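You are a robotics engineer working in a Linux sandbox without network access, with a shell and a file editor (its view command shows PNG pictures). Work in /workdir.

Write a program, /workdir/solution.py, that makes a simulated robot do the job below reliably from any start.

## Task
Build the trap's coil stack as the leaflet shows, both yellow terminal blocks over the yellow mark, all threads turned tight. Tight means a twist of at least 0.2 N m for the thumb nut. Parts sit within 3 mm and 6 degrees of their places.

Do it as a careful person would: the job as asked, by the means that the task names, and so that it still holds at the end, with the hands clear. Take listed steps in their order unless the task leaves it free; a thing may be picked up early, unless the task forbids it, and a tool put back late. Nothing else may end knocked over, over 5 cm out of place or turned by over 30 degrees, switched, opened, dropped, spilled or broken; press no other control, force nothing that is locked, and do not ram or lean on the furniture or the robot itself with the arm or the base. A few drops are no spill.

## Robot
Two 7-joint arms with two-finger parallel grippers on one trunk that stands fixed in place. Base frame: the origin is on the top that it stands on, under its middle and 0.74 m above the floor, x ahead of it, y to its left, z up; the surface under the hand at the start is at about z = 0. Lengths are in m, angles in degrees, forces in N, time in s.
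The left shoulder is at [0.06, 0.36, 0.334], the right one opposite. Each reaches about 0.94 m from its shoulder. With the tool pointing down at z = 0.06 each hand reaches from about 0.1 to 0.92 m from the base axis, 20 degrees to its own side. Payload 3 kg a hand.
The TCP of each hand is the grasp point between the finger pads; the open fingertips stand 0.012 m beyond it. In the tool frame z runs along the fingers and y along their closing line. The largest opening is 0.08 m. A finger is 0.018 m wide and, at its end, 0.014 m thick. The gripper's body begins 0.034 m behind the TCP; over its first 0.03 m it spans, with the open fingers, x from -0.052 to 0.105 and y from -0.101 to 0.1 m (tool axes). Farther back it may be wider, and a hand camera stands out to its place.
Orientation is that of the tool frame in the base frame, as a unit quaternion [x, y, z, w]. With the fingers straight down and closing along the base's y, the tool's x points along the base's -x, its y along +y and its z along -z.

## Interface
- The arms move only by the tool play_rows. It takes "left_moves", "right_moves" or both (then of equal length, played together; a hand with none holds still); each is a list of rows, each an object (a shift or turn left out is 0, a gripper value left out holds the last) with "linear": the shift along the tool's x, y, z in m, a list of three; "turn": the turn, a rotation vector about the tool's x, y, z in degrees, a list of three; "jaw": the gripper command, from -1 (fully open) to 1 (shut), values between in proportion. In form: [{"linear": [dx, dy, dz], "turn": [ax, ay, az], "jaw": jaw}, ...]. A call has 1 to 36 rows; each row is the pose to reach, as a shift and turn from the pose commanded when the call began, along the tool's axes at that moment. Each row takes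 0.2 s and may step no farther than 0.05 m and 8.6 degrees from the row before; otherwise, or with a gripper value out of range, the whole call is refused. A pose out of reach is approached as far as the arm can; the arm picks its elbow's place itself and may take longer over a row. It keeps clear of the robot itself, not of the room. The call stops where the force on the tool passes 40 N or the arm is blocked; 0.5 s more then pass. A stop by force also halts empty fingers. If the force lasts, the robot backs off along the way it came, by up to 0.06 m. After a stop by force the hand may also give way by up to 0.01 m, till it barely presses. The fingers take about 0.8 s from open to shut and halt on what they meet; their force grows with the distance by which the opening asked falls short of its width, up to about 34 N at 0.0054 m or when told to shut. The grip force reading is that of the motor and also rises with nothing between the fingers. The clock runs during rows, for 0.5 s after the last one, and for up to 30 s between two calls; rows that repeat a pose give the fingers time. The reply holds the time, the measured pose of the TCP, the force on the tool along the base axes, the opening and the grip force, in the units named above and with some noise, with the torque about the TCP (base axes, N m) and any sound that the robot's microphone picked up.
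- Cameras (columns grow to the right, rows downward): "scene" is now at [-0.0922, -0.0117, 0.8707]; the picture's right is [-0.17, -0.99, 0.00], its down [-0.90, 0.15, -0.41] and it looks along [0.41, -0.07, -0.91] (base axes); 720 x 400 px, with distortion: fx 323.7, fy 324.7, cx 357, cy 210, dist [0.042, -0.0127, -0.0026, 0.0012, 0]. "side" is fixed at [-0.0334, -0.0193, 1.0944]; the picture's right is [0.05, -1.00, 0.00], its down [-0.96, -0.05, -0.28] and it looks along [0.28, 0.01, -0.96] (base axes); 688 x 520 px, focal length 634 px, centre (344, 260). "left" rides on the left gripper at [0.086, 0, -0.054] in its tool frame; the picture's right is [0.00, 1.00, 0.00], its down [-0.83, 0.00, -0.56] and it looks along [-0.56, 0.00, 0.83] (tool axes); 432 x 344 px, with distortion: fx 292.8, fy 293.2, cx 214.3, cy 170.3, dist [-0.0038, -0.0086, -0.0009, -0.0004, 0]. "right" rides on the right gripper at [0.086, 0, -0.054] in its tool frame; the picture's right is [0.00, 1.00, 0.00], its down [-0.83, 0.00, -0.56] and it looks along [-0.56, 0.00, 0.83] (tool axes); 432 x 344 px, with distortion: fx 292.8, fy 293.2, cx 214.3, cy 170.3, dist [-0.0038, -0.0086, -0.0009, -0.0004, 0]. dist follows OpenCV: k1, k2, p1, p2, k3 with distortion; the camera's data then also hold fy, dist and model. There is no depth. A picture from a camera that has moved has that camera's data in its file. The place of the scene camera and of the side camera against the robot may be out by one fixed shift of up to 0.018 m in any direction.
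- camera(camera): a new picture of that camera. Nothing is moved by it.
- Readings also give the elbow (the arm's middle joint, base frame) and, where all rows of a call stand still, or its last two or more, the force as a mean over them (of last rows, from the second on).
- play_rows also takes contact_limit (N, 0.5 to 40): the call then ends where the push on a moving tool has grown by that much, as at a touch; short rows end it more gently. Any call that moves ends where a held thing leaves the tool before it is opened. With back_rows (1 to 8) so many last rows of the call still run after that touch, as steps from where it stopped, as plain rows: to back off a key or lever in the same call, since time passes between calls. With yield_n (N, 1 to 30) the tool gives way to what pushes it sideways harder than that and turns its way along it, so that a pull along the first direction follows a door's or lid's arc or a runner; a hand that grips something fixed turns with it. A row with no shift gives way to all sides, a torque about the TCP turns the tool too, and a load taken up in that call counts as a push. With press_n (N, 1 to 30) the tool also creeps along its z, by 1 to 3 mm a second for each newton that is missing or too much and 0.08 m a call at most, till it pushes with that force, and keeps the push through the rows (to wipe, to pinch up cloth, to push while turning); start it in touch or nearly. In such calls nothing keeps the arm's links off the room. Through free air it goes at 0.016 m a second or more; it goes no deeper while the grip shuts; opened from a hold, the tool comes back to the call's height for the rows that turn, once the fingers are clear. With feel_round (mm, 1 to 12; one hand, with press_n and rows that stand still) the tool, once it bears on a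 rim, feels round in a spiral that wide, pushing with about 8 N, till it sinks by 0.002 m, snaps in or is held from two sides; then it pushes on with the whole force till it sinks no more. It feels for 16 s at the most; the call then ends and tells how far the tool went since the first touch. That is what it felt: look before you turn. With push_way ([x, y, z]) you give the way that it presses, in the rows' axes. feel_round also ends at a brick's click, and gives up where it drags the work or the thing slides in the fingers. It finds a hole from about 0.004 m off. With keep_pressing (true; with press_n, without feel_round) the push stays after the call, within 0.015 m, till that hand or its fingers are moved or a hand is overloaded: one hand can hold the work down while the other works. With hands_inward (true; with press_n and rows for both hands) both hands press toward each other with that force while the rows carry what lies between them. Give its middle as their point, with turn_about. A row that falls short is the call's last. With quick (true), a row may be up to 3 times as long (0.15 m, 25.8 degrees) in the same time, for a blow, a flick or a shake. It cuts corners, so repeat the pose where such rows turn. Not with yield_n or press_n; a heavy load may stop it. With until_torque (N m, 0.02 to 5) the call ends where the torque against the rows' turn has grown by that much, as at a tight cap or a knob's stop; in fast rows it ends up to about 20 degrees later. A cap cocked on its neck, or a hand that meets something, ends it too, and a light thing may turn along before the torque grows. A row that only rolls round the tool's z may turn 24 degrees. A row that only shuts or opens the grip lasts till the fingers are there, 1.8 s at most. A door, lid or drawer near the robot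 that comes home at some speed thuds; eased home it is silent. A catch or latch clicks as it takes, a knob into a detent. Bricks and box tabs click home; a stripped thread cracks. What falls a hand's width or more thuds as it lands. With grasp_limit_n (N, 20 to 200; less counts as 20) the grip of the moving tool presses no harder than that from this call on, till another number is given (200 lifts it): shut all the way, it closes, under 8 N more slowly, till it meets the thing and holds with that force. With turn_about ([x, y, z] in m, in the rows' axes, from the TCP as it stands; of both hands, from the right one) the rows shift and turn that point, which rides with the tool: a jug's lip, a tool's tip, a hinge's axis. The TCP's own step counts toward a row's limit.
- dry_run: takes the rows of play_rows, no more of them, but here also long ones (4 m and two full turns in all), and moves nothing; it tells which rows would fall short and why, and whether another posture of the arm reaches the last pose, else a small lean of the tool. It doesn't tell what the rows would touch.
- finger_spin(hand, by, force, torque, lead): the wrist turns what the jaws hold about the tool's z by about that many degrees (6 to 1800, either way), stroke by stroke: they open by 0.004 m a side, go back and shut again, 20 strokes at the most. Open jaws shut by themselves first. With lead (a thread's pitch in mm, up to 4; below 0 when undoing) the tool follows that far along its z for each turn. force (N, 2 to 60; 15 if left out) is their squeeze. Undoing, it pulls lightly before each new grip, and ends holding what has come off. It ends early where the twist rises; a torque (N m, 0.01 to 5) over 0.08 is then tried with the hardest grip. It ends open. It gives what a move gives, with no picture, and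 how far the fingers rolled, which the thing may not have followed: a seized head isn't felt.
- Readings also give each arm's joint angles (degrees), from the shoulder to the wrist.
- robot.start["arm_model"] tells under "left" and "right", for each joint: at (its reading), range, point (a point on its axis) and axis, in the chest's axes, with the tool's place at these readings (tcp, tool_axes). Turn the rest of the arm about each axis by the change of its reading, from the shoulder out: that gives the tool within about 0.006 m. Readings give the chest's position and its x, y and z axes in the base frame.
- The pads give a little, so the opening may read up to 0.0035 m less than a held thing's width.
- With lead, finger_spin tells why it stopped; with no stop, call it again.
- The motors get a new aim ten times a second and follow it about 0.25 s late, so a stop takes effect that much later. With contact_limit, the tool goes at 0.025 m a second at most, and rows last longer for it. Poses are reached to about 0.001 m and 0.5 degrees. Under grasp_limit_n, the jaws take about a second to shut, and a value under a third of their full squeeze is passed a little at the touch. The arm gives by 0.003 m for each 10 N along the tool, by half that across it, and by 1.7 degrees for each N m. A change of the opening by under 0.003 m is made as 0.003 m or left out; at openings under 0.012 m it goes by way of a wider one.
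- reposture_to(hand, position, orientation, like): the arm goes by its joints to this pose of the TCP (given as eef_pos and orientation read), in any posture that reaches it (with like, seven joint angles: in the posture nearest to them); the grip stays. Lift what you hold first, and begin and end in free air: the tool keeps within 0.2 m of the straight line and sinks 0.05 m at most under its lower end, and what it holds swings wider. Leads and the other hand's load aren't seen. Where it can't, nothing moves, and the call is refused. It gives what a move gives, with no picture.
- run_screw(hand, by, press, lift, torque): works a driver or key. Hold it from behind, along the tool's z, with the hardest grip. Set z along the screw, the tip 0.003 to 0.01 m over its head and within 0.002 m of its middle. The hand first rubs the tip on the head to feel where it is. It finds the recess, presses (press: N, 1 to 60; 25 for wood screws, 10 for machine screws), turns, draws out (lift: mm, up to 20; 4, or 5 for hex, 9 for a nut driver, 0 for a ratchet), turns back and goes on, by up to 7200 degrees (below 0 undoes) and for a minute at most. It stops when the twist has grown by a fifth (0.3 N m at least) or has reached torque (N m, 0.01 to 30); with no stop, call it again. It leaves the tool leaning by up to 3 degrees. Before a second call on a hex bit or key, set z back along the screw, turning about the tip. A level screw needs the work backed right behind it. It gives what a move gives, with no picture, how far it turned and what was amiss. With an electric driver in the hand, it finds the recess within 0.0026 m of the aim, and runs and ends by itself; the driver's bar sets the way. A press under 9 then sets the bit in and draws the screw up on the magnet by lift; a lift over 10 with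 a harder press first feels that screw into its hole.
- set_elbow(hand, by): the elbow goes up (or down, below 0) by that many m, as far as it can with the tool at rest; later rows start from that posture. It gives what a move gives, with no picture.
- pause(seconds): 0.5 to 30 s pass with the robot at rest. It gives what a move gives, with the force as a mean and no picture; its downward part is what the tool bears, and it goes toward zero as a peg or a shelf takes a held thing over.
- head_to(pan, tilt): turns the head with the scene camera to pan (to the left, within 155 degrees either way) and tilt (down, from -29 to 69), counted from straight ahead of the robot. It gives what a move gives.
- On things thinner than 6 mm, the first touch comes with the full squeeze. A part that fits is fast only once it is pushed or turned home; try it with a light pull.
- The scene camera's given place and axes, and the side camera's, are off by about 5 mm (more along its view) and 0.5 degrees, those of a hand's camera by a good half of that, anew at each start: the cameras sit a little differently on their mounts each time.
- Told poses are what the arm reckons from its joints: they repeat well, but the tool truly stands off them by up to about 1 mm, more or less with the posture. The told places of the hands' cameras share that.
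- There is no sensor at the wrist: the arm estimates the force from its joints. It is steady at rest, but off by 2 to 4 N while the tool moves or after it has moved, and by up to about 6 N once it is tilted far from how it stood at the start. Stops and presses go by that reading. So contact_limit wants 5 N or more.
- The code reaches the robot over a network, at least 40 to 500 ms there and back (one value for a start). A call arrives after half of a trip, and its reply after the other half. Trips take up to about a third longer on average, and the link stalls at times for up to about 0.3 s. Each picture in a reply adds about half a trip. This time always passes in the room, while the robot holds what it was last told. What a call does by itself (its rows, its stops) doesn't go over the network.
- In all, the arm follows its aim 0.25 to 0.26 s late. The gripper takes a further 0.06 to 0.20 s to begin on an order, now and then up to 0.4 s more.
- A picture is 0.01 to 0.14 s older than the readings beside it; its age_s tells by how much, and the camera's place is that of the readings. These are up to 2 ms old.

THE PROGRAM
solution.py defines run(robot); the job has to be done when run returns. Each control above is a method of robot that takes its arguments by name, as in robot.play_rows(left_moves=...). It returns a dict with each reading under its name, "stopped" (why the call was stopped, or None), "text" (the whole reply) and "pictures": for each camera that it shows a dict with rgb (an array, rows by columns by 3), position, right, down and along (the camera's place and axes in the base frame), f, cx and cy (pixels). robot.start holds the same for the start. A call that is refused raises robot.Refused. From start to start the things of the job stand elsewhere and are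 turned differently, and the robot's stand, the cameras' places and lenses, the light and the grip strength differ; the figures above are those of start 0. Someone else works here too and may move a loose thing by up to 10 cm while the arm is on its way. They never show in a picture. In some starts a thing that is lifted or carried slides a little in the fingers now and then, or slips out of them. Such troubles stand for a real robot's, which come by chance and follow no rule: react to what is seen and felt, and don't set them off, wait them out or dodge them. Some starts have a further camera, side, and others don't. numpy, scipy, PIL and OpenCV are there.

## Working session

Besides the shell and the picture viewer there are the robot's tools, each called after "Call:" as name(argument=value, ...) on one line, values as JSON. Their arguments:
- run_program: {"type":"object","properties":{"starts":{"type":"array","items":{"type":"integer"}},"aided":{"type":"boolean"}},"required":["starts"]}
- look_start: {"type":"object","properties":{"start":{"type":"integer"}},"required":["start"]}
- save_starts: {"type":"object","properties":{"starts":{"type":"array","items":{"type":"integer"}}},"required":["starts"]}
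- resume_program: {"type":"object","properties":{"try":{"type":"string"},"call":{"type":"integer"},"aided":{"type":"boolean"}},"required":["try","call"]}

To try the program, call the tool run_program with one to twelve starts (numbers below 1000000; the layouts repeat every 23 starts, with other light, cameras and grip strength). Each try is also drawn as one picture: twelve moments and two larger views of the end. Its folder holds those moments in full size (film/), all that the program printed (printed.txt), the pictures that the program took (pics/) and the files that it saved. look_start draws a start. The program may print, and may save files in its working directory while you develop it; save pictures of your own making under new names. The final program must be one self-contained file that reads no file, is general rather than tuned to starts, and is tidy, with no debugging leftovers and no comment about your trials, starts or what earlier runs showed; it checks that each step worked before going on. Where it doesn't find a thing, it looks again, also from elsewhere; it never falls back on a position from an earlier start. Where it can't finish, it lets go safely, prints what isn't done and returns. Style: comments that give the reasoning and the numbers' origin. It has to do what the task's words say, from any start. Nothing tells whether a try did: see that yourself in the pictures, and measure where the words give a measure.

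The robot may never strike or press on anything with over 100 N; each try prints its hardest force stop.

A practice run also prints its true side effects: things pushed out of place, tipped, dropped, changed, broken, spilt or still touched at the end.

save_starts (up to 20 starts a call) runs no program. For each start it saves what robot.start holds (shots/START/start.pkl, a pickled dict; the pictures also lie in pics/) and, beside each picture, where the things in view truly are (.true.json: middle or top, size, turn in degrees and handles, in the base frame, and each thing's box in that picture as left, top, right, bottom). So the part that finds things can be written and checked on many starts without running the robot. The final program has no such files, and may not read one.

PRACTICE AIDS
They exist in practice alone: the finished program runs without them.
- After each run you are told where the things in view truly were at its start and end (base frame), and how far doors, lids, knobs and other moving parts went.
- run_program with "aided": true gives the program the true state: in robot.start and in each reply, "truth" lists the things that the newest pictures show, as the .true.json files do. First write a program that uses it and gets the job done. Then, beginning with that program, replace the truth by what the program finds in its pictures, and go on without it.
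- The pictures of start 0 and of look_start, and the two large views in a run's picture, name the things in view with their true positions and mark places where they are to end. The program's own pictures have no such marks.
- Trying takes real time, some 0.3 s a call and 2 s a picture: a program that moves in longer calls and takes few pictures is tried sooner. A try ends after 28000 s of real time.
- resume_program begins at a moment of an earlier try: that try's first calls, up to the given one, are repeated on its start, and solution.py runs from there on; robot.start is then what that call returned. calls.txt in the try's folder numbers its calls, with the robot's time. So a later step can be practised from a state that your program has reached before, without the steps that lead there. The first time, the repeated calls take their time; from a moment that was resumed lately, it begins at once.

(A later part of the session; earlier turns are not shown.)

```bash
cd /workdir; cat src/20_vision.py
```

```text
# ---------------------------------------------------------------- seeing

NEAREST = 0.01  # what is nearer to a camera than this is out of its view


def sample(image, pixels):
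    """The image's values at these pixel places (any leading shape)."""
    flat = pixels.astype(np.float32).reshape(len(pixels), -1, 2)
    values = cv2.remap(image, flat, None, cv2.INTER_LINEAR, borderMode=cv2.BORDER_REPLICATE)
    return values.reshape(pixels.shape[:-1] + image.shape[2:])


def blur(image, sigma):
    return cv2.GaussianBlur(image, (0, 0), sigma)


def edge_field(image, faint):
    """Each pixel's edge as a vector of twice its direction, near 1 long wherever it is not faint.

    So an edge counts the same whatever its contrast and whichever side is the brighter."""
    dx, dy = (cv2.Sobel(image, cv2.CV_32F, *order, scale=1 / 8) for order in ((1, 0), (0, 1)))
    field = np.dstack([(dx * dx - dy * dy).sum(2), 2 * (dx * dy).sum(2)])
    return field / ((dx * dx + dy * dy).sum(2) + faint ** 2)[..., None]


class View:
    """A picture and its camera. mount is the error in the camera's told place, once known."""

    def __init__(self, picture, mount=np.eye(4)):
        self.image = blur(picture["rgb"].astype(np.float32), 0.6)
        self.size = np.array(self.image.shape[1::-1])
        self.focal = np.array([picture["f"], picture.get("fy", picture["f"])])
        self.centre = np.array([picture["cx"], picture["cy"]])
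        self.lens = np.array(picture.get("dist", np.zeros(5)), float)
        axes = np.stack([picture[name] for name in ("right", "down", "along")], 1)
        self.told = frame(Rotation.from_matrix(axes).as_matrix(), picture["position"])
        self.pose = self.told @ mount
        self.open = np.zeros(self.image.shape[:2], np.float32)  # 1 where nothing known is in the way
        self.open[3:-3, 3:-3] = 1
        self.logs = np.log(self.image + 4)
        self.colour = self.logs @ np.array([[1, 0, 0], [-1, -1, 1], [0, 1, 0]], np.float32)

    def pixels(self, points):
        """Where points given in the camera's own frame show (OpenCV's lens model, kept to where it holds)."""
        plain = points[..., :2] / np.maximum(points[..., 2:], NEAREST)
        x, y = np.moveaxis(np.clip(plain, -1.3, 1.3), -1, 0)
        k1, k2, p1, p2, k3 = self.lens
        r2 = x * x + y * y
        k = r2 * (k1 + r2 * (k2 + r2 * k3))
        bent = np.stack([x * k + 2 * p1 * x * y + p2 * (r2 + 2 * x * x),
                         y * k + 2 * p2 * x * y + p1 * (r2 + 2 * y * y)], -1)
        return (plain + bent) * self.focal + self.centre

    def project(self, points):
        return self.pixels(apply(inv(self.pose), points))

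    def on_plane(self, pixels, height):
        """Where these pixels meet a level plane."""
        matrix = np.array([[self.focal[0], 0, self.centre[0]], [0, self.focal[1], self.centre[1]], [0, 0, 1]])
        rays = cv2.undistortPoints(np.array(pixels, float).reshape(-1, 1, 2), matrix, self.lens)[:, 0]
        rays = np.c_[rays, np.ones(len(rays))] @ self.pose[:3, :3].T
        return self.pose[:3, 3] + rays * (height - self.pose[2, 3]) / np.minimum(rays[:, 2:], -1e-3)

    def shows(self, points):
        return sample(self.open, self.project(points)) > 0.99

    def patch(self, corners):
        """The pixels behind which the convex thing with these corners lies; it may reach past the camera."""
        points = apply(inv(self.pose), corners)
        front, back = points[points[:, 2] > NEAREST], points[points[:, 2] <= NEAREST]
        cuts = [a + (b - a) * (NEAREST - a[2]) / (b[2] - a[2]) for a in front for b in back]
        mask = np.zeros(self.open.shape, np.uint8)
        if len(front):
            hull = cv2.convexHull(self.pixels(np.vstack([front, *cuts])).round().astype(np.int32))
            cv2.fillConvexPoly(mask, hull, 1)
        return mask > 0

    def cover(self, corners):
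        self.open[cv2.dilate(self.patch(corners).astype(np.uint8), np.ones((5, 5))) > 0] = 0

    def keep_to(self, wanted):
        """Leaves out the pixels that look at places on the table which are not wanted."""
        coarse = np.dstack(np.meshgrid(*(np.arange(2, length, 4) for length in self.size)))
        keep = wanted(self.on_plane(coarse, 0.01)).reshape(coarse.shape[:2]).astype(np.float32)
        self.open *= cv2.resize(keep, tuple(self.size), interpolation=cv2.INTER_NEAREST)

    def mat(self):
        """1 on the mat: the greenest of what shows, and all that joins on to it without an edge.

        Glare and shadow change the mat's colour as much as a part does, but softly."""
        red, blue, _ = np.moveaxis(blur(self.colour, 1.0), 2, 0)
        purple = np.where(np.abs(blue) < 0.55, red + 0.25 * blue, 1)
        green = purple < np.percentile(purple[self.open > 0], 5) + 0.15
        rough = np.linalg.norm(blur(self.logs, 1.2) - blur(self.logs, 2.5), axis=2)
        smooth = ((rough < 0.008 + 2.5 * np.median(rough)) * self.open).astype(np.uint8)
        _, patches = cv2.connectedComponents(cv2.morphologyEx(cv2.erode(smooth, np.ones((3, 3))), cv2.MORPH_OPEN, np.ones((7, 7))))
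        greenness = np.bincount(patches.ravel(), green.ravel()) / np.bincount(patches.ravel())
        return (green | ((greenness > 0.1)[patches] & (patches > 0))).astype(np.float32)

    def tints(self):
        """Each pixel's colour less that of the mat round it, which takes out the light's colour."""
        weight = cv2.erode(self.mat * self.open, np.ones((5, 5)))[..., None]
        small = cv2.resize(np.dstack([self.colour * weight, weight]), None, fx=1 / 8, fy=1 / 8,
                           interpolation=cv2.INTER_AREA)
        small = blur(small, 2) + 0.02 * blur(small, 8) + 1e-4 * small.mean((0, 1))
        return self.colour - cv2.resize(small[..., :3] / (small[..., 3:] + 1e-12), tuple(self.size))

    def strange(self):
        """From 0 on the mat to 1 on other things. Brightness counts least, because of shadows."""
        return np.clip(np.linalg.norm(self.tints * np.float32([16, 7, 2.5]), axis=2) - 1, 0, 1)

    def edges_near(self, pose, solids, window):
        """For points on a shape's edges, the picture's strongest edge within a window (pixels).

        Gives the points, where their edges are, the normals there, and which have an edge at all.
        The pose is that of the shape in the camera's frame."""
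        eye = inv(pose)[:3, 3]
        points, ways = outline(solids, eye, 7 * np.linalg.norm(eye) / self.focal[0])
        at = self.pixels(apply(pose, points))
        along = self.pixels(apply(pose, points + ways * 1e-4)) - at
        length = np.linalg.norm(along, axis=1)
        usable = (sample(self.open, at) > 0.99) & (length > 0.3 * np.median(length))  # not seen end-on
        if not usable.any():
            return points[usable], at[usable], at[usable], usable[usable]
        points, at, along = points[usable], at[usable], (along / (length[:, None] + 1e-12))[usable]
        normal = along[:, ::-1] * [1, -1]
        steps = np.arange(-window - 1, window + 1.01, 0.25)
        lines = at[:, None] + steps[:, None] * normal[:, None]
        profile = sum(sample(self.image, lines + k * along[:, None]) for k in (-1, 0, 1)) / 3
        slope, steps = np.linalg.norm(profile[:, 4:] - profile[:, :-4], axis=2), steps[2:-2]
        peak = (slope[:, 1:-1] >= slope[:, 2:]) & (slope[:, 1:-1] >= slope[:, :-2])
        merit = peak * slope[:, 1:-1] * np.exp(-(steps[1:-1] / window) ** 2)
        rows, best = np.arange(len(points)), merit.argmax(1) + 1
        before, top, after = (slope[rows, best + k] for k in (-1, 0, 1))
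        place = steps[best] + 0.125 * (before - after) / np.minimum(before - 2 * top + after, -1e-6)
        clear = peak.any(1) & (top > 1.5 + 0.03 * profile.mean((1, 2)))  # above the picture's grain
        return points, at + place[:, None] * normal, normal, clear


def fit(views, solids, placing, spread, window):
    """Finds the numbers for which a shape's edges lie best on the edges in the pictures.

    placing(numbers, view) is the shape's pose in that camera's frame; the numbers are expected
    to be 0, give or take spread. Gives them, and the share of edge points that then have an edge
    within a pixel."""
    spread = np.array(spread, float)
    numbers = np.zeros(len(spread))
    for width in np.geomspace(max(window, 2), 1.5, 6):
        matches = [view.edges_near(placing(numbers, view), solids, width) for view in views]
        clear = np.concatenate([match[3] for match in matches])
        if clear.sum() < 8:
            return numbers, 0.0

        def misses(trial):
            return np.concatenate([((view.pixels(apply(placing(trial, view), points)) - at) * normal).sum(1)
                                   for view, (points, at, normal, _) in zip(views, matches)])[clear]

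        miss = misses(numbers)
        slopes = np.stack([(misses(numbers + step) - miss) / 0.01 for step in np.diag(spread) * 0.01], 1)
        change = np.zeros(len(spread))
        for _ in range(5):  # least squares with Cauchy weights, so that stray edges count little
            weight = 1 / (1 + ((miss + slopes @ change) / (width / 3)) ** 2) / (width / 2) ** 2
            change = -np.linalg.solve(slopes.T * weight @ slopes + np.eye(len(spread)),
                                      slopes.T * weight @ miss + numbers / spread)
        numbers = numbers + change * spread
    return numbers, (np.abs(misses(numbers)) < 1).sum() / len(clear)


def spreads(x, y, z, about_x, about_y, about_z):
    """Spreads for fit, from mm and degrees."""
    return np.r_[np.array([x, y, z]) * MM, np.radians([about_x, about_y, about_z])] + 1e-6


def refine(view, solids, pose, spread, leeway, axes=None):
    """The pose near the given one that suits the picture, and the share of its edges that were found.

    Edges are sought up to leeway (m) away. The spreads count in the frame axes, or in the pose's own."""
    axes = pose if axes is None else axes
    before, after = inv(view.pose) @ axes, inv(axes) @ pose
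    window = leeway * view.focal[0] / np.linalg.norm((before @ after)[:3, 3])
    numbers, share = fit([view], solids, lambda six, _: before @ nudge(six) @ after, spread, window)
    return axes @ nudge(numbers) @ after, share


def search(view, alike, half, height):
    """Level poses at which an outline (half sizes; one for a circle) of a part's colour shows, best first.

    The picture is redrawn from above on the outline's plane, and there the outline is tried at
    every place and turn: edges along it, the colour inside it and not round it."""
    cell = float(max(max(half) / 22, (view.pose[2, 3] - height) / view.focal[0], 0.8 * MM))
    border = view.on_plane(np.array(list(itertools.product((0, 0.5, 1), repeat=2))) * view.size, height)[:, :2]
    reach = 1.8 * view.pose[2, 3]  # up to 60 degrees aslant
    low, high = np.clip([border.min(0), border.max(0)], view.pose[:2, 3] - reach, view.pose[:2, 3] + reach)
    margin = int(1.15 * np.linalg.norm(half) / cell) + 6
    xs, ys = (np.arange(a - margin * cell, b + margin * cell, cell) for a, b in zip(low, high))
    pixels = view.project(np.dstack([*np.meshgrid(xs, ys), np.full((len(ys), len(xs)), height)]))
    shown = sample(view.open, pixels)
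    tinted = sample(alike, pixels) * shown
    # Only where there is some of the colour is the costly part done.
    some = cv2.blur(tinted, (int(1.6 * min(half) / cell),) * 2) > 0.15
    _, _, boxes, _ = cv2.connectedComponentsWithStats(cv2.dilate(some.astype(np.uint8), np.ones((5, 5))))
    grid = np.dstack(np.meshgrid(*[np.arange(-margin, margin + 1) * cell] * 2))
    yaws = np.arange(0, 180, math.degrees(2.5 * cell / max(half))) if len(half) == 2 else [0]
    stencils = [stencil(grid @ spin("z", math.radians(yaw))[:2, :2], half, cell, yaw) for yaw in yaws]
    found = []
    for left, top, width, depth, _ in boxes[1:]:
        left, top = max(left - margin, 0), max(top - margin, 0)
        area = np.s_[top:top + depth + 2 * margin, left:left + width + 2 * margin]
        if min(shown[area].shape) <= 2 * margin:
            continue
        layers = np.dstack([edge_field(sample(view.logs, pixels[area]), 0.03) * shown[area][..., None], tinted[area]])
        scores = np.array([cv2.matchTemplate(layers, each, cv2.TM_CCORR) for each in stencils])
        best = scores.max(0)
        peaks = (best == cv2.dilate(best, np.ones((9, 9)))) & (best > 0.5)
        for row, column in np.argwhere(peaks):
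            pose = level(xs[left + margin + column], ys[top + margin + row], 0, yaws[scores[:, row, column].argmax()])
            found.append((best[row, column], pose))
    return [pose for _, pose in sorted(found, key=lambda each: -each[0])]


def stencil(grid, half, cell, yaw):
    """Weights for edge_field and likeness that score about 2 on a perfect outline."""
    if len(half) == 1:
        outside, facing = np.linalg.norm(grid, axis=2) - half[0], np.arctan2(grid[..., 1], grid[..., 0])
    else:
        beyond = np.abs(grid) - half
        outside, facing = beyond.max(2), beyond.argmax(2) * np.pi / 2 + math.radians(yaw)
    rim = np.exp(-(outside / (1.2 * cell)) ** 2)
    inside = (outside < 0) & (outside > -0.5 * min(half))
    around = (outside > 2 * cell) & (outside < 6 * cell)
    return np.dstack([np.cos(2 * facing) * rim / rim.sum(), np.sin(2 * facing) * rim / rim.sum(),
                      inside / inside.sum() - 0.7 * around / around.sum()]).astype(np.float32)


def likeness(view, kind, lenient):
    """From 0 to 1, how well each pixel's colour suits the kind.

    Small parts are of metal or glass and mirror what is round them. So from close by, where
    their shape tells enough, it pays to be lenient: any colour but the mat's counts for something."""
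    suits = np.exp(-(((view.tints - kind.tint) / kind.spread) ** 2).sum(2) / 4)
    least = 0.45 if lenient else 0
    return ((least + (1 - least) * suits) * view.strange).astype(np.float32)


def resemblance(view, kind, pose, alike, amiss):
    """From 0 to 1: the part's colour shows on it, nothing amiss round it, and enough of it is in view."""
    eye = apply(inv(pose), view.pose[:3, 3])
    rim = view.project(apply(pose, outline(kind.solids, eye, 0.004)[0]))
    margin = 3 + 0.1 * np.ptp(rim, axis=0).max()
    pixels = np.dstack(np.meshgrid(*np.linspace(rim.min(0) - margin, rim.max(0) + margin, 48).T))
    behind = apply(inv(pose), view.on_plane(pixels, -0.03))
    hit = np.array([solid.hides(behind, eye).reshape(48, 48) for solid in kind.solids])
    shown, body = sample(view.open, pixels) > 0.99, hit.any(0)
    wide, narrow = (cv2.dilate(body.astype(np.uint8), np.ones((size, size))) for size in (9, 3))
    own, around = hit[0] & ~hit[1:].any(0) & shown, (wide > narrow) & shown
    if own.sum() < 10 or around.sum() < 10 or shown[body].mean() < 0.65:
        return 0.0
    return sample(alike, pixels)[own].mean() * (1 - sample(amiss, pixels)[around].mean())


def best_fit(view, kind, starts, spread, leeways, axes=None):
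    """The best of several fits, each from another pose or with another leeway."""
    return max((refine(view, kind.solids, start, spread, leeway, axes) for start in starts for leeway in leeways),
               key=lambda each: each[1])


def right_way_round(view, kind, pose):
    """An outline leaves two turns, and the yellow patch tells them apart. Gives None if it does not."""
    turns = [pose, pose @ turn("z", 180)]
    patch = (np.array(kind.yellow) + np.outer(range(-8, 9, 2), (1, 0, 0))) * MM
    spots = np.array([apply(each, patch) for each in turns])
    yellowness = np.median(-sample(view.tints, view.project(spots))[..., 1], 1)
    yellowness[view.shows(spots).mean(1) < 0.7] = 0.25  # out of sight: between yes and no
    return turns[yellowness.argmax()] if abs(yellowness[0] - yellowness[1]) > 0.15 else None


def candidates(view, kind, toppled=False):
    """Where a part of this kind may lie on the table; with toppled, also on its side or its head."""
    alike = likeness(view, kind, lenient=kind.small and view.pose[2, 3] < 0.22)
    for rest, half, height in kind.rests if toppled else kind.rests[:1]:
        for footing in search(view, alike, half, height)[:kind.count + 2]:
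            footing = right_way_round(view, kind, footing) if kind.yellow else footing
            if footing is not None:
                pose, share = best_fit(view, kind, [footing @ rest], spreads(4, 4, 0, 0, 0, 5 * (len(half) - 1)),
                                       [3 * MM] if kind.small else [3 * MM, 7 * MM], footing)
                # From aslant a toppled part looks much like a standing one, which is the likelier.
                odds = 1 if slant(rest) < 45 else 0.85
                yield Thing(kind, pose, share, odds * share * resemblance(view, kind, pose, alike, view.strange))


def perched(view, kind):
    """Where a dropped part may have come to rest on other things, at any height up to the rods' tips.

    Its size in the picture tells how high it is. A long part may lean, so its fit starts from many
    leans; but where it fits nearly as well lying flat on the base or on a plate, that is the likelier."""
    alike = likeness(view, kind, lenient=False)
    leans = [turn("z", way) @ turn("x", lean) @ turn("z", -way)
             for lean, ways in ((0, 1), (11, 6), (24, 10)) for way in np.arange(ways) * 360 / ways]
    spread = spreads(10, 10, 12, *[8 if kind.period else 1] * 2, 5)
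    for floor, (rest, half, height) in itertools.product(FLOORS, kind.rests):
        for footing in search(view, alike, half, floor + height)[:4 if kind.small else 1]:
            footing = raised(footing, floor)
            starts = [footing @ lean @ rest for lean in (leans if kind.period else leans[:1])]
            pose, _ = best_fit(view, kind, starts, spread, [0.1 * kind.radius + 2 * MM], footing)
            pose = right_way_round(view, kind, pose) if kind.yellow else pose
            if pose is None:
                continue
            pose, share = refine(view, kind.solids, pose, spread, 2.5 * MM, footing)
            if kind.small:
                footing = at_height(Thing(kind, pose).footing(), floor)
                flat, its_share = refine(view, kind.solids, footing @ rest, spreads(4, 4, 0, 0, 0, 3), 3 * MM, footing)
                if its_share > share - 0.12:
                    pose, share = flat, max(its_share, share) + 0.1
            if share > (0.7 if kind.small else 0.5):
                yield Thing(kind, pose, share, 0.75 * share * resemblance(view, kind, pose, alike, alike / 2))


def sightings(view, things, expected=()):
    """Those candidates that are real. Where they overlap, plates win, and then merit.

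    Odd light can spoil a part's colour, so where one is expected its edges are enough."""
    found, taken = [], np.zeros(view.open.shape, bool)
    for thing in sorted(things, key=lambda each: (each.kind.small and each.lowest() < 3 * MM, -each.merit)):
        due = any(each.kind is thing.kind and apart(each.pose, thing.pose) < 0.015 for each in expected)
        if thing.merit > 0.22 or due and thing.merit > 0.05 and thing.share > 0.6:
            patch = view.patch(apply(thing.pose, thing.kind.solids[0].corners()))
            if taken[patch].mean() < 0.25:
                found.append(thing)
                taken |= patch
    return found


def find_leaflet(view):
    """The level pose of the leaflet's lower edge, or None.

    Every place and turn before the robot is tried: the board's outline has to lie on edges,
    with mat in front of it and none on it."""
    field, mat = blur(edge_field(view.logs, 0.04), 2.5), blur(view.mat, 2)
    points, ways = outline(LEAFLET, np.array([0, 0.16, 1]), 0.035)
    points, ahead = apply(LEAFLET_LEAN, points), apply(LEAFLET_LEAN, points + ways * 0.01)
    across = np.linspace(-0.2, 0.2, 9)
    before = np.c_[across, np.full(9, -0.02), np.zeros(9)]
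    board = apply(LEAFLET_LEAN, np.array([(x, y, 0) for x in across for y in (0.02, 0.1)]))
    places = np.array(list(itertools.product(np.arange(0.2, 0.75, 0.01), np.arange(-0.45, 0.45, 0.012), [0])))
    best = (-1, None)
    for yaw in range(-155, -24, 2):
        def seen(where, some):
            return view.project(where[:, None] + apply(turn("z", yaw), some))

        likely = places[sample(mat, seen(places, before)).mean(1) - sample(mat, seen(places, board)).mean(1) > 0.6]
        if len(likely):
            at = seen(likely, points)
            dx, dy = np.moveaxis(seen(likely, ahead) - at, 2, 0)
            facing = 2 * np.arctan2(dx, -dy)
            score = (sample(field, at) * np.dstack([np.cos(facing), np.sin(facing)])).sum(2).mean(1)
            best = max(best, (score.max(), level(*likely[score.argmax()], yaw)), key=lambda each: each[0])
    if best[1] is None:
        return None
    pose, share = refine(view, LEAFLET, best[1] @ LEAFLET_LEAN, spreads(15, 15, 5, 1.5, 0.5, 3), 0.02, best[1])
    edge = pose @ inv(LEAFLET_LEAN)
    return level(*edge[:2, 3], 0, heading(edge)) if share > 0.45 else None
```

```bash
cd /workdir; cat src/40_arm.py src/50_bench.py
```

```text
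# ---------------------------------------------------------------- moving one arm

FOLDED = np.array([0, -47, 0, 114, 0, 113, 0.0])  # the hand high over its own shoulder, out of the head's view


class Arm:
    """One arm with its gripper and camera. readings is shared by both and kept up to date."""

    def __init__(self, robot, readings, name):
        self.robot, self.readings, self.name = robot, readings, name
        self.linkage = Linkage(1 if name == "left" else -1)
        self.aim = self.pose()  # the commanded pose, from which rows count
        self.opening, self.shut = 0.08, False
        self.held = self.grip = None  # a Thing, with its pose in the tool's frame, and how it was taken
        self.lost_at = None  # the tool's pose when a part slipped out
        self.mount = np.eye(4)
        self.parked = np.r_[self.joints()[0], FOLDED[1:]]  # not swung round until the wall's place is known
        self.barred = []  # tool poses that the robot refused or fell short of
        self.base = None  # the base's pose as this arm's joints and camera have it
        self.camera = inv(self.aim) @ View(robot.start["pictures"][name]).pose

    def call(self, control, **arguments):
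        try:
            reply = getattr(self.robot, control)(**arguments)
        except self.robot.Refused as refusal:
            raise Refusal(f"{control} was refused ({refusal})") from refusal
        self.readings.update(reply)
        return reply

    def read(self, what):
        return self.readings[f"{self.name}_{what}"]

    def pose(self):
        return frame(Rotation.from_quat(self.read("orientation")).as_matrix(), self.read("eef_pos"))

    def joints(self):
        return np.array(self.read("joint angles"))

    def arrive(self, goal, stopped, slack):
        """Notes where a move ended. A row that falls short is not told, so the pose is checked too."""
        error = offset(goal, self.pose())
        astray = np.linalg.norm(error[:3]) > slack or np.linalg.norm(error[3:]) > math.radians(3)
        self.aim = self.pose() if stopped or astray else goal
        if self.held and ("left the tool" in (stopped or "") or self.read("finger_gap") < self.grip.width - 5 * MM):
            name, self.held, self.lost_at = self.held.kind.name, None, self.pose()
            raise Trouble(f"the {name} slipped out of the fingers")
        if astray and not stopped:
            raise Trouble(f"the {self.name} arm fell short of its aim")

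    def moves(self, ways):
        """The argument of play_rows or dry_run for these offsets from the commanded pose."""
        return {f"{self.name}_moves": [{"linear": way[:3].tolist(), "turn": np.degrees(way[3:]).tolist()}
                                       for way in ways]}

    def would_reach(self, poses):
        """Whether the robot agrees to go straight from pose to pose."""
        reply = self.call("dry_run", **self.moves(offset(self.aim, pose) for pose in poses))
        return "fall short" not in reply["text"]

    def slide(self, goal, step=0.025, ease=1.0, **options):
        """A straight move; with ease over 1 it slows toward its end. Gives why it was stopped, if it was."""
        way = offset(self.aim, goal)
        count = math.ceil(ease * max(np.linalg.norm(way[:3]) / step, np.linalg.norm(way[3:]) / 0.1))
        shares = 1 - np.linspace(1, 0, min(max(count, 1), 36) + 1)[1:] ** ease
        stopped = self.call("play_rows", **self.moves(np.outer(shares, way)), **options)["stopped"]
        self.arrive(goal, stopped, 4 * MM)
        return stopped

    def feel(self, goal, newtons=7):
        """A slow straight move that ends at a touch. Under 6 N the force's own error would stop it."""
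        return self.slide(goal, 0.005, 1.5, contact_limit=newtons)

    def feel_for_hole(self):
        """Spirals on what the part bears on until it sinks. Gives whether it sank."""
        start = self.pose()
        self.call("play_rows", **self.moves(np.zeros((3, 6))), press_n=8, feel_round=4,
                  push_way=(-start[2, :3]).tolist())
        self.arrive(self.pose(), None, 4 * MM)
        return start[2, 3] - self.aim[2, 3] > 2 * MM

    def set_jaws(self, opening, **options):
        self.call("play_rows", **{f"{self.name}_moves": [{"jaw": 1 - opening / 0.04}]}, **options)
        self.opening, self.shut = max(opening, self.read("finger_gap")), opening == 0

    def swing(self, joints):
        """A move that is straight in the joints, cut up to keep reposture_to's bounds.

        Gives False if the robot refused it, or took another posture than the one asked for."""
        def by_halves():
            return self.swing((start + joints) / 2) and self.swing(joints)

        start, goal = self.joints(), self.linkage.tool(joints)
        track = self.linkage.links(np.linspace(start, joints, 21))[1][6]
        if (np.linalg.norm(track - np.linspace(track[0], track[-1], 21), axis=1).max() > 0.15
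                or track[:, 2].min() < track[[0, -1], 2].min() - 0.035):
            return by_halves()
        try:
            stopped = self.call("reposture_to", hand=self.name, position=goal[:3, 3].tolist(), like=joints.tolist(),
                                orientation=Rotation.from_matrix(goal[:3, :3]).as_quat().tolist())["stopped"]
        except Refusal:
            return np.abs(joints - start).max() > 20 and by_halves()
        self.arrive(goal, stopped, 4 * MM)
        if stopped:
            raise Trouble(f"the {self.name} arm was stopped on its way: {stopped}")
        return np.abs(self.joints() - joints).max() < 15

    def view(self):
        """A picture from the hand's camera, without the fingers."""
        view = View(self.call("camera", camera=self.name)["pictures"][self.name], self.mount)
        inner = self.read("finger_gap") / 2
        for side in (-1, 1):
            view.cover(apply(self.pose(), np.array(
                [(x, side * (inner + y), z) for x in (-0.0105, 0.0105)
                 for y, z in ((0, 0.012), (0.014, 0.012), (0, -0.034), (0.028, -0.034))])))
        return view

    def blocks(self, joints):
        """This arm in a posture, as an obstacle for the other."""
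        balls = BALLS[[0, 1, 2, 3, 6, 8, 9, 12, 15, 18, 21, 26, 29, 34]]
        middles = self.linkage.balls(joints[None], balls)[0]
        return [block(shift(*middle), (0, 0, radius), radius) for middle, radius in zip(middles, balls[:, 4] + 0.04 * (balls[:, 0] > 0))]


# ---------------------------------------------------------------- knowing what is where

class Bench:
    """What is known of the table, and the moves that serve to find it out."""

    def __init__(self, robot):
        readings = dict(robot.start)
        self.arms = [Arm(robot, readings, name) for name in ("left", "right")]
        self.active = None  # one arm works at a time
        self.base = self.leaflet = None
        self.head_error = np.zeros(3)  # the shift that sets the head's camera right
        self.overview = None  # the head's latest picture
        self.loose, self.built = [], []
        self.last_seen = None  # where to begin looking for a part that has gone missing
        self.dropped = None  # the kind of a part that may have fallen anywhere
        self.sides = itertools.count()  # each search looks from another side than the last
        self.rng = np.random.default_rng(0)

    def wall(self):
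        return [] if self.base is None else blocks_of(WALL + TOOLS, self.base)

    def fixtures(self):
        """Blocks for the leaflet, the wall behind it, the base and what is built on it."""
        if self.leaflet is None:  # until it has been seen, anything ahead may be as high as it is
            return [block(shift(0.9, 0, 0), (0.65, 1.0, 0.255))] + self.wall()
        board = LEAFLET[0]
        # The rods count as thin: the gripper is narrower where it passes them than its balls are.
        return ([block(self.leaflet @ LEAFLET_LEAN @ shift(*board.middle), board.half + 0.008),
                 block(self.leaflet @ shift(0, 0.17, 0), (0.215, 0.03, 0.265)),
                 block(self.base, (0.09, 0.075, BASE_TOP * MM)), *self.wall()]
                + [block(self.base @ shift(x * MM, y * MM), (0, 0, ROD_TOP * MM), 1 * MM) for x, y in RODS]
                + [each for part in self.built for each in blocks_of(part.kind.solids, self.base @ part.pose)])

    def left(self, kind):
        """How many parts of this kind are still to go on."""
        return kind.count - sum(part.kind is kind for part in self.built)

    def same(self, thing, other):
        """Whether two sightings are of one part, as all are when only one of the kind is left."""
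        return thing is other or thing.kind is other.kind and self.left(thing.kind) == 1

    def screens(self):
        return [solid.screen(part.pose) for part in self.built for solid in part.kind.solids]

    def space(self, arm, opening=None, held=None, without=None):
        other = next(each for each in self.arms if each is not arm)
        things = [thing for thing in self.loose if without is None or not self.same(thing, without)]
        blocks = self.fixtures() + [each for thing in things for each in blocks_of(thing.kind.solids[:2], thing.pose)]
        posture = other.parked if other is self.active else other.joints()
        return Space(arm.linkage, blocks, other.blocks(posture), opening or arm.opening, held, arm.barred)

    def travel(self, arm, joints):
        """Takes an arm to a posture, by another way if the robot refuses the first."""
        if self.active not in (None, arm):
            self.travel(self.active, self.active.parked)
        self.active = arm
        goal = arm.linkage.tool(joints)
        for attempt in range(4):
            path = self.space(arm, held=arm.held).route(arm.joints(), joints, self.rng, direct=attempt == 0)
            if path is None:
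                break
            if all(arm.swing(posture) for posture in path[1:]) or size_of(offset(goal, arm.aim)) < 1 * MM:
                return
        arm.barred.append(goal)
        raise Trouble(f"no way was found for the {arm.name} arm")

    def park(self):
        for arm in self.arms:
            if np.abs(arm.joints() - arm.parked).max() > 5:
                self.travel(arm, arm.parked)
                self.active = None

    def viewpoints(self, arm, spot, distance):
        """Postures that give the arm's camera a clear view of a spot: (cost, joints, heading), best first."""
        space = self.space(arm)
        sight = arm.camera[:3, :3] @ [0, -0.12, 1]  # above the picture's middle, clear of the fingers
        found = []
        for tilt, yaw in itertools.product((0, 25), range(0, 360, 30)):
            pose = turn("z", yaw) @ DOWN @ turn("y", tilt)
            eye = spot - pose[:3, :3] @ sight * distance
            pose[:3, 3] = eye - pose[:3, :3] @ arm.camera[:3, 3]
            line = np.linspace(spot, eye, 12)[4:]
            if distances(line, POST + pedestal(1) + pedestal(-1) + self.fixtures()[:1]).min() > 0.025:
                option = space.reach(pose, pose, arm.joints())
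                if option:
                    found.append((option[0] + tilt / 100 + 0.5 * (arm is not self.active), option[1], yaw))
        return sorted(found, key=lambda each: each[0])

    def on_mat(self, places):
        """The mat is 1.4 m wide and reaches to the wall; the robot's feet stand on it."""
        x, y = places[:, 0] - 0.06, np.abs(np.abs(places[:, 1]) - 0.36)
        feet = (np.hypot(x, y) < 0.08) | (x < 0.04) & (y < 0.12) | (np.hypot(*places[:, :2].T) < 0.06)
        return (np.abs(apply(inv(self.base), places)[:, :2] - [0, -0.01]) < [0.69, 0.41]).all(1) & ~feet

    def fallen(self, view):
        """Sightings of the kind that was dropped, on or against the base, the stack or other parts."""
        kind = self.dropped
        blocks = self.fixtures() + [each for thing in self.loose if not thing.kind.small and thing.kind is not kind
                                    for each in blocks_of(thing.kind.solids, thing.pose)]

        def credible(thing):
            if thing.lowest() < 3 * MM:  # on the table, where a long part may lean on something
                return kind.period and thing.lowest() > -4 * MM and slant(thing.pose) > 3
            if not kind.period and any(apart(thing.middle(), self.base @ shift(x * MM, y * MM)) < 0.009 for x, y in RODS):
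                return kind is NUT and thing.upright() and thing.lowest() > 0.09 and not any(
                    part.kind is NUT and apart(thing.pose, self.base @ part.pose) < 0.02 for part in self.built)
            foot, middle = distances(np.array([thing.footing()[:3, 3], thing.middle()[:3, 3]]), blocks)
            return not kind.small or foot < 5 * MM and middle > 3 * MM  # borne, and not sunk in

        return list(filter(credible, perched(view, kind)))

    def note(self, view):
        """Brings the list of loose parts up to date from a picture. Gives those that it shows."""
        kinds = [kind for kind in KINDS if self.left(kind)]
        view.cover(apply(self.leaflet @ LEAFLET_LEAN, LEAFLET[0].corners() * [1.06, 1.04, 1]))
        view.keep_to(self.on_mat)
        close = view.pose[2, 3] < 0.42 and view.open.any()
        things = self.fallen(view) if self.dropped and close else []
        for solid in BASE.solids + TOOLS + self.screens():
            view.cover(apply(self.base, solid.corners()))
        if view.open.any():
            # A sleeve is easily knocked over; a nut topples only in a fall.
            toppled = [SLEEVE, self.dropped] + [thing.kind for thing in self.loose if not thing.upright()]
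            things += [thing for kind in kinds for thing in candidates(view, kind, kind in toppled)]
        # A piece of a part that is half out of sight can pass for a smaller part.
        cut = [thing for thing in self.loose if not view.shows(apply(thing.pose, thing.kind.corners)).all()]
        seen = [thing for thing in sightings(view, things, self.loose) if thing.lowest() > 3 * MM
                or not any(other.kind.radius > thing.kind.radius and other.holds(thing) for other in cut)]
        for kind in kinds:
            new = [thing for thing in seen if thing.kind is kind]
            old = [thing for thing in self.loose if thing.kind is kind and not any(each.holds(thing) for each in seen)
                   and all(apart(thing.middle(), each.middle()) > 0.035 for each in new)]
            old.sort(key=lambda thing: view.shows(thing.middle()[None, :3, 3])[0])  # missed here: doubtful
            self.loose = [thing for thing in self.loose if thing.kind is not kind] + (new + old)[:self.left(kind) + 1]
        return seen

    def head_view(self):
        self.overview = View(self.arms[0].call("camera", camera="scene")["pictures"]["scene"])
        self.overview.pose[:3, 3] += self.head_error
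        return self.overview

    def find_base(self, view):
        """Notes the base if the picture shows it, and with it where the arms can wait clear of the wall."""
        bases = sightings(view, candidates(view, BASE))
        if bases:
            self.base = bases[0].pose
            for arm in self.arms:
                postures = FOLDED + np.outer([0, 10, -10, 20, -20, 30, -30, 45, -45], np.eye(7)[0])
                room = Space(arm.linkage, self.wall(), [], 0.08).room(postures)[0]
                arm.parked = postures[np.minimum(room, 0.02).argmax()]
        return bool(bases)

    def survey(self):
        """Finds the base, the leaflet and the parts, and sets the cameras right against the base."""
        self.find_base(self.head_view())
        for pan in (None, 0, 25, -25):
            self.park()
            if pan is not None:
                self.arms[0].call("head_to", pan=pan, tilt=64)
            view = self.head_view()
            leaflet = find_leaflet(view)
            if self.find_base(view) and leaflet is not None:
                break
        else:
            raise Trouble("the base and the leaflet were not found")
        self.leaflet, by_head = leaflet, self.base
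        for arm in self.arms:
            self.calibrate(arm)
        self.head_error = self.base[:3, 3] - by_head[:3, 3]
        self.leaflet = shift(*self.head_error) @ leaflet
        view.pose[:3, 3] += self.head_error
        self.note(view)

    def calibrate(self, arm):
        """Finds how a hand's camera truly sits, from views of the bare base from three sides.

        An error in the camera's place turns with the hand, while the base stays put."""
        views, poses, headings = [], [], []
        for distance in (0.32, 0.25, 0.28, 0.3, 0.34, 0.27):
            options = self.viewpoints(arm, self.base[:3, 3] + [0, 0, 0.03], distance)
            if not options:
                continue
            _, joints, yaw = min(options, key=lambda each: each[0] + sum(
                3 * math.exp(-(wrap(each[2] - other) / 70) ** 2) for other in headings))
            self.travel(arm, joints)
            view = arm.view()
            headings.append(yaw)
            found = [thing.pose for thing in sightings(view, candidates(view, BASE)) if apart(thing.pose, self.base) < 0.12]
            if not found:
                continue
            views, poses = views + [view], poses + found[:1]
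            if len(views) < 3:
                continue
            guess = level(*np.mean(poses, 0)[:2, 3], 0, heading(np.mean(poses, 0)))
            numbers, share = fit(views, BASE.solids, lambda n, each: inv(each.told @ nudge(n[:6])) @ guess @ nudge(n[6:]),
                                 np.r_[spreads(2.5, 2.5, 5, 0.4, 0.4, 0.4), spreads(5, 5, 0, 0, 0, 1)], 8)
            if share > 0.55:
                arm.mount, arm.base = nudge(numbers[:6]), guess @ nudge(numbers[6:])
                self.base = arm.base
                return
        raise Trouble(f"the {arm.name} hand's camera did not make out the base")

    def look_at(self, spot, distance, choice=0):
        """The arm that sees a spot best and its picture, or None. choice picks another side to look from."""
        for _ in range(3):
            options = [(*option, arm) for arm in self.arms for option in self.viewpoints(arm, spot, distance)]
            if not options:
                break
            best = min(options, key=lambda each: each[0])
            _, joints, _, arm = min(options, key=lambda each: each[0] + abs(wrap(each[2] - best[2] - 110 * choice)) / 60)
            try:
                self.travel(arm, joints)
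                return arm, arm.view()
            except Trouble as trouble:
                print(f"Looking from elsewhere: {trouble}.")
        return None

    def look_for_parts(self, spot, distance=0.3, choice=0):
        look = self.look_at(np.array([*spot[:2], 0]), distance, choice)
        if look:
            self.note(look[1])

    def search_for(self, kind, near):
        """Makes sure that a part of this kind is known. Gives False if none is found.

        It looks near the part's last place, by the head, then all over. If that is in vain the part
        may have fallen onto something, so the next rounds begin at the base and allow for that."""
        def known():
            return any(thing.kind is kind for thing in self.loose)

        spots = [apply(self.base, np.array([x, y, 0]))
                 for x in np.linspace(-0.52, 0.52, 5) for y in (0.22, -0.02, -0.25)]
        for _ in range(3):
            for _ in range(3 if self.dropped else 1):
                if near is not None and not known():
                    self.look_for_parts(near, 0.27, next(self.sides))
            if not known():
                self.park()
                leaflet = find_leaflet(self.head_view())  # it stands loose, too
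                self.leaflet = self.leaflet if leaflet is None else leaflet
                self.note(self.overview)
            todo = list(spots)
            while todo and not known():
                here = (self.active or self.arms[0]).pose()[:3, 3]
                nearest = np.linalg.norm(todo - here, axis=1).argmin()
                self.look_for_parts(todo.pop(nearest), 0.36, next(self.sides) if self.dropped else 0)
            if known():
                return True
            self.dropped, near = kind, self.base[:3, 3]
        return False
```

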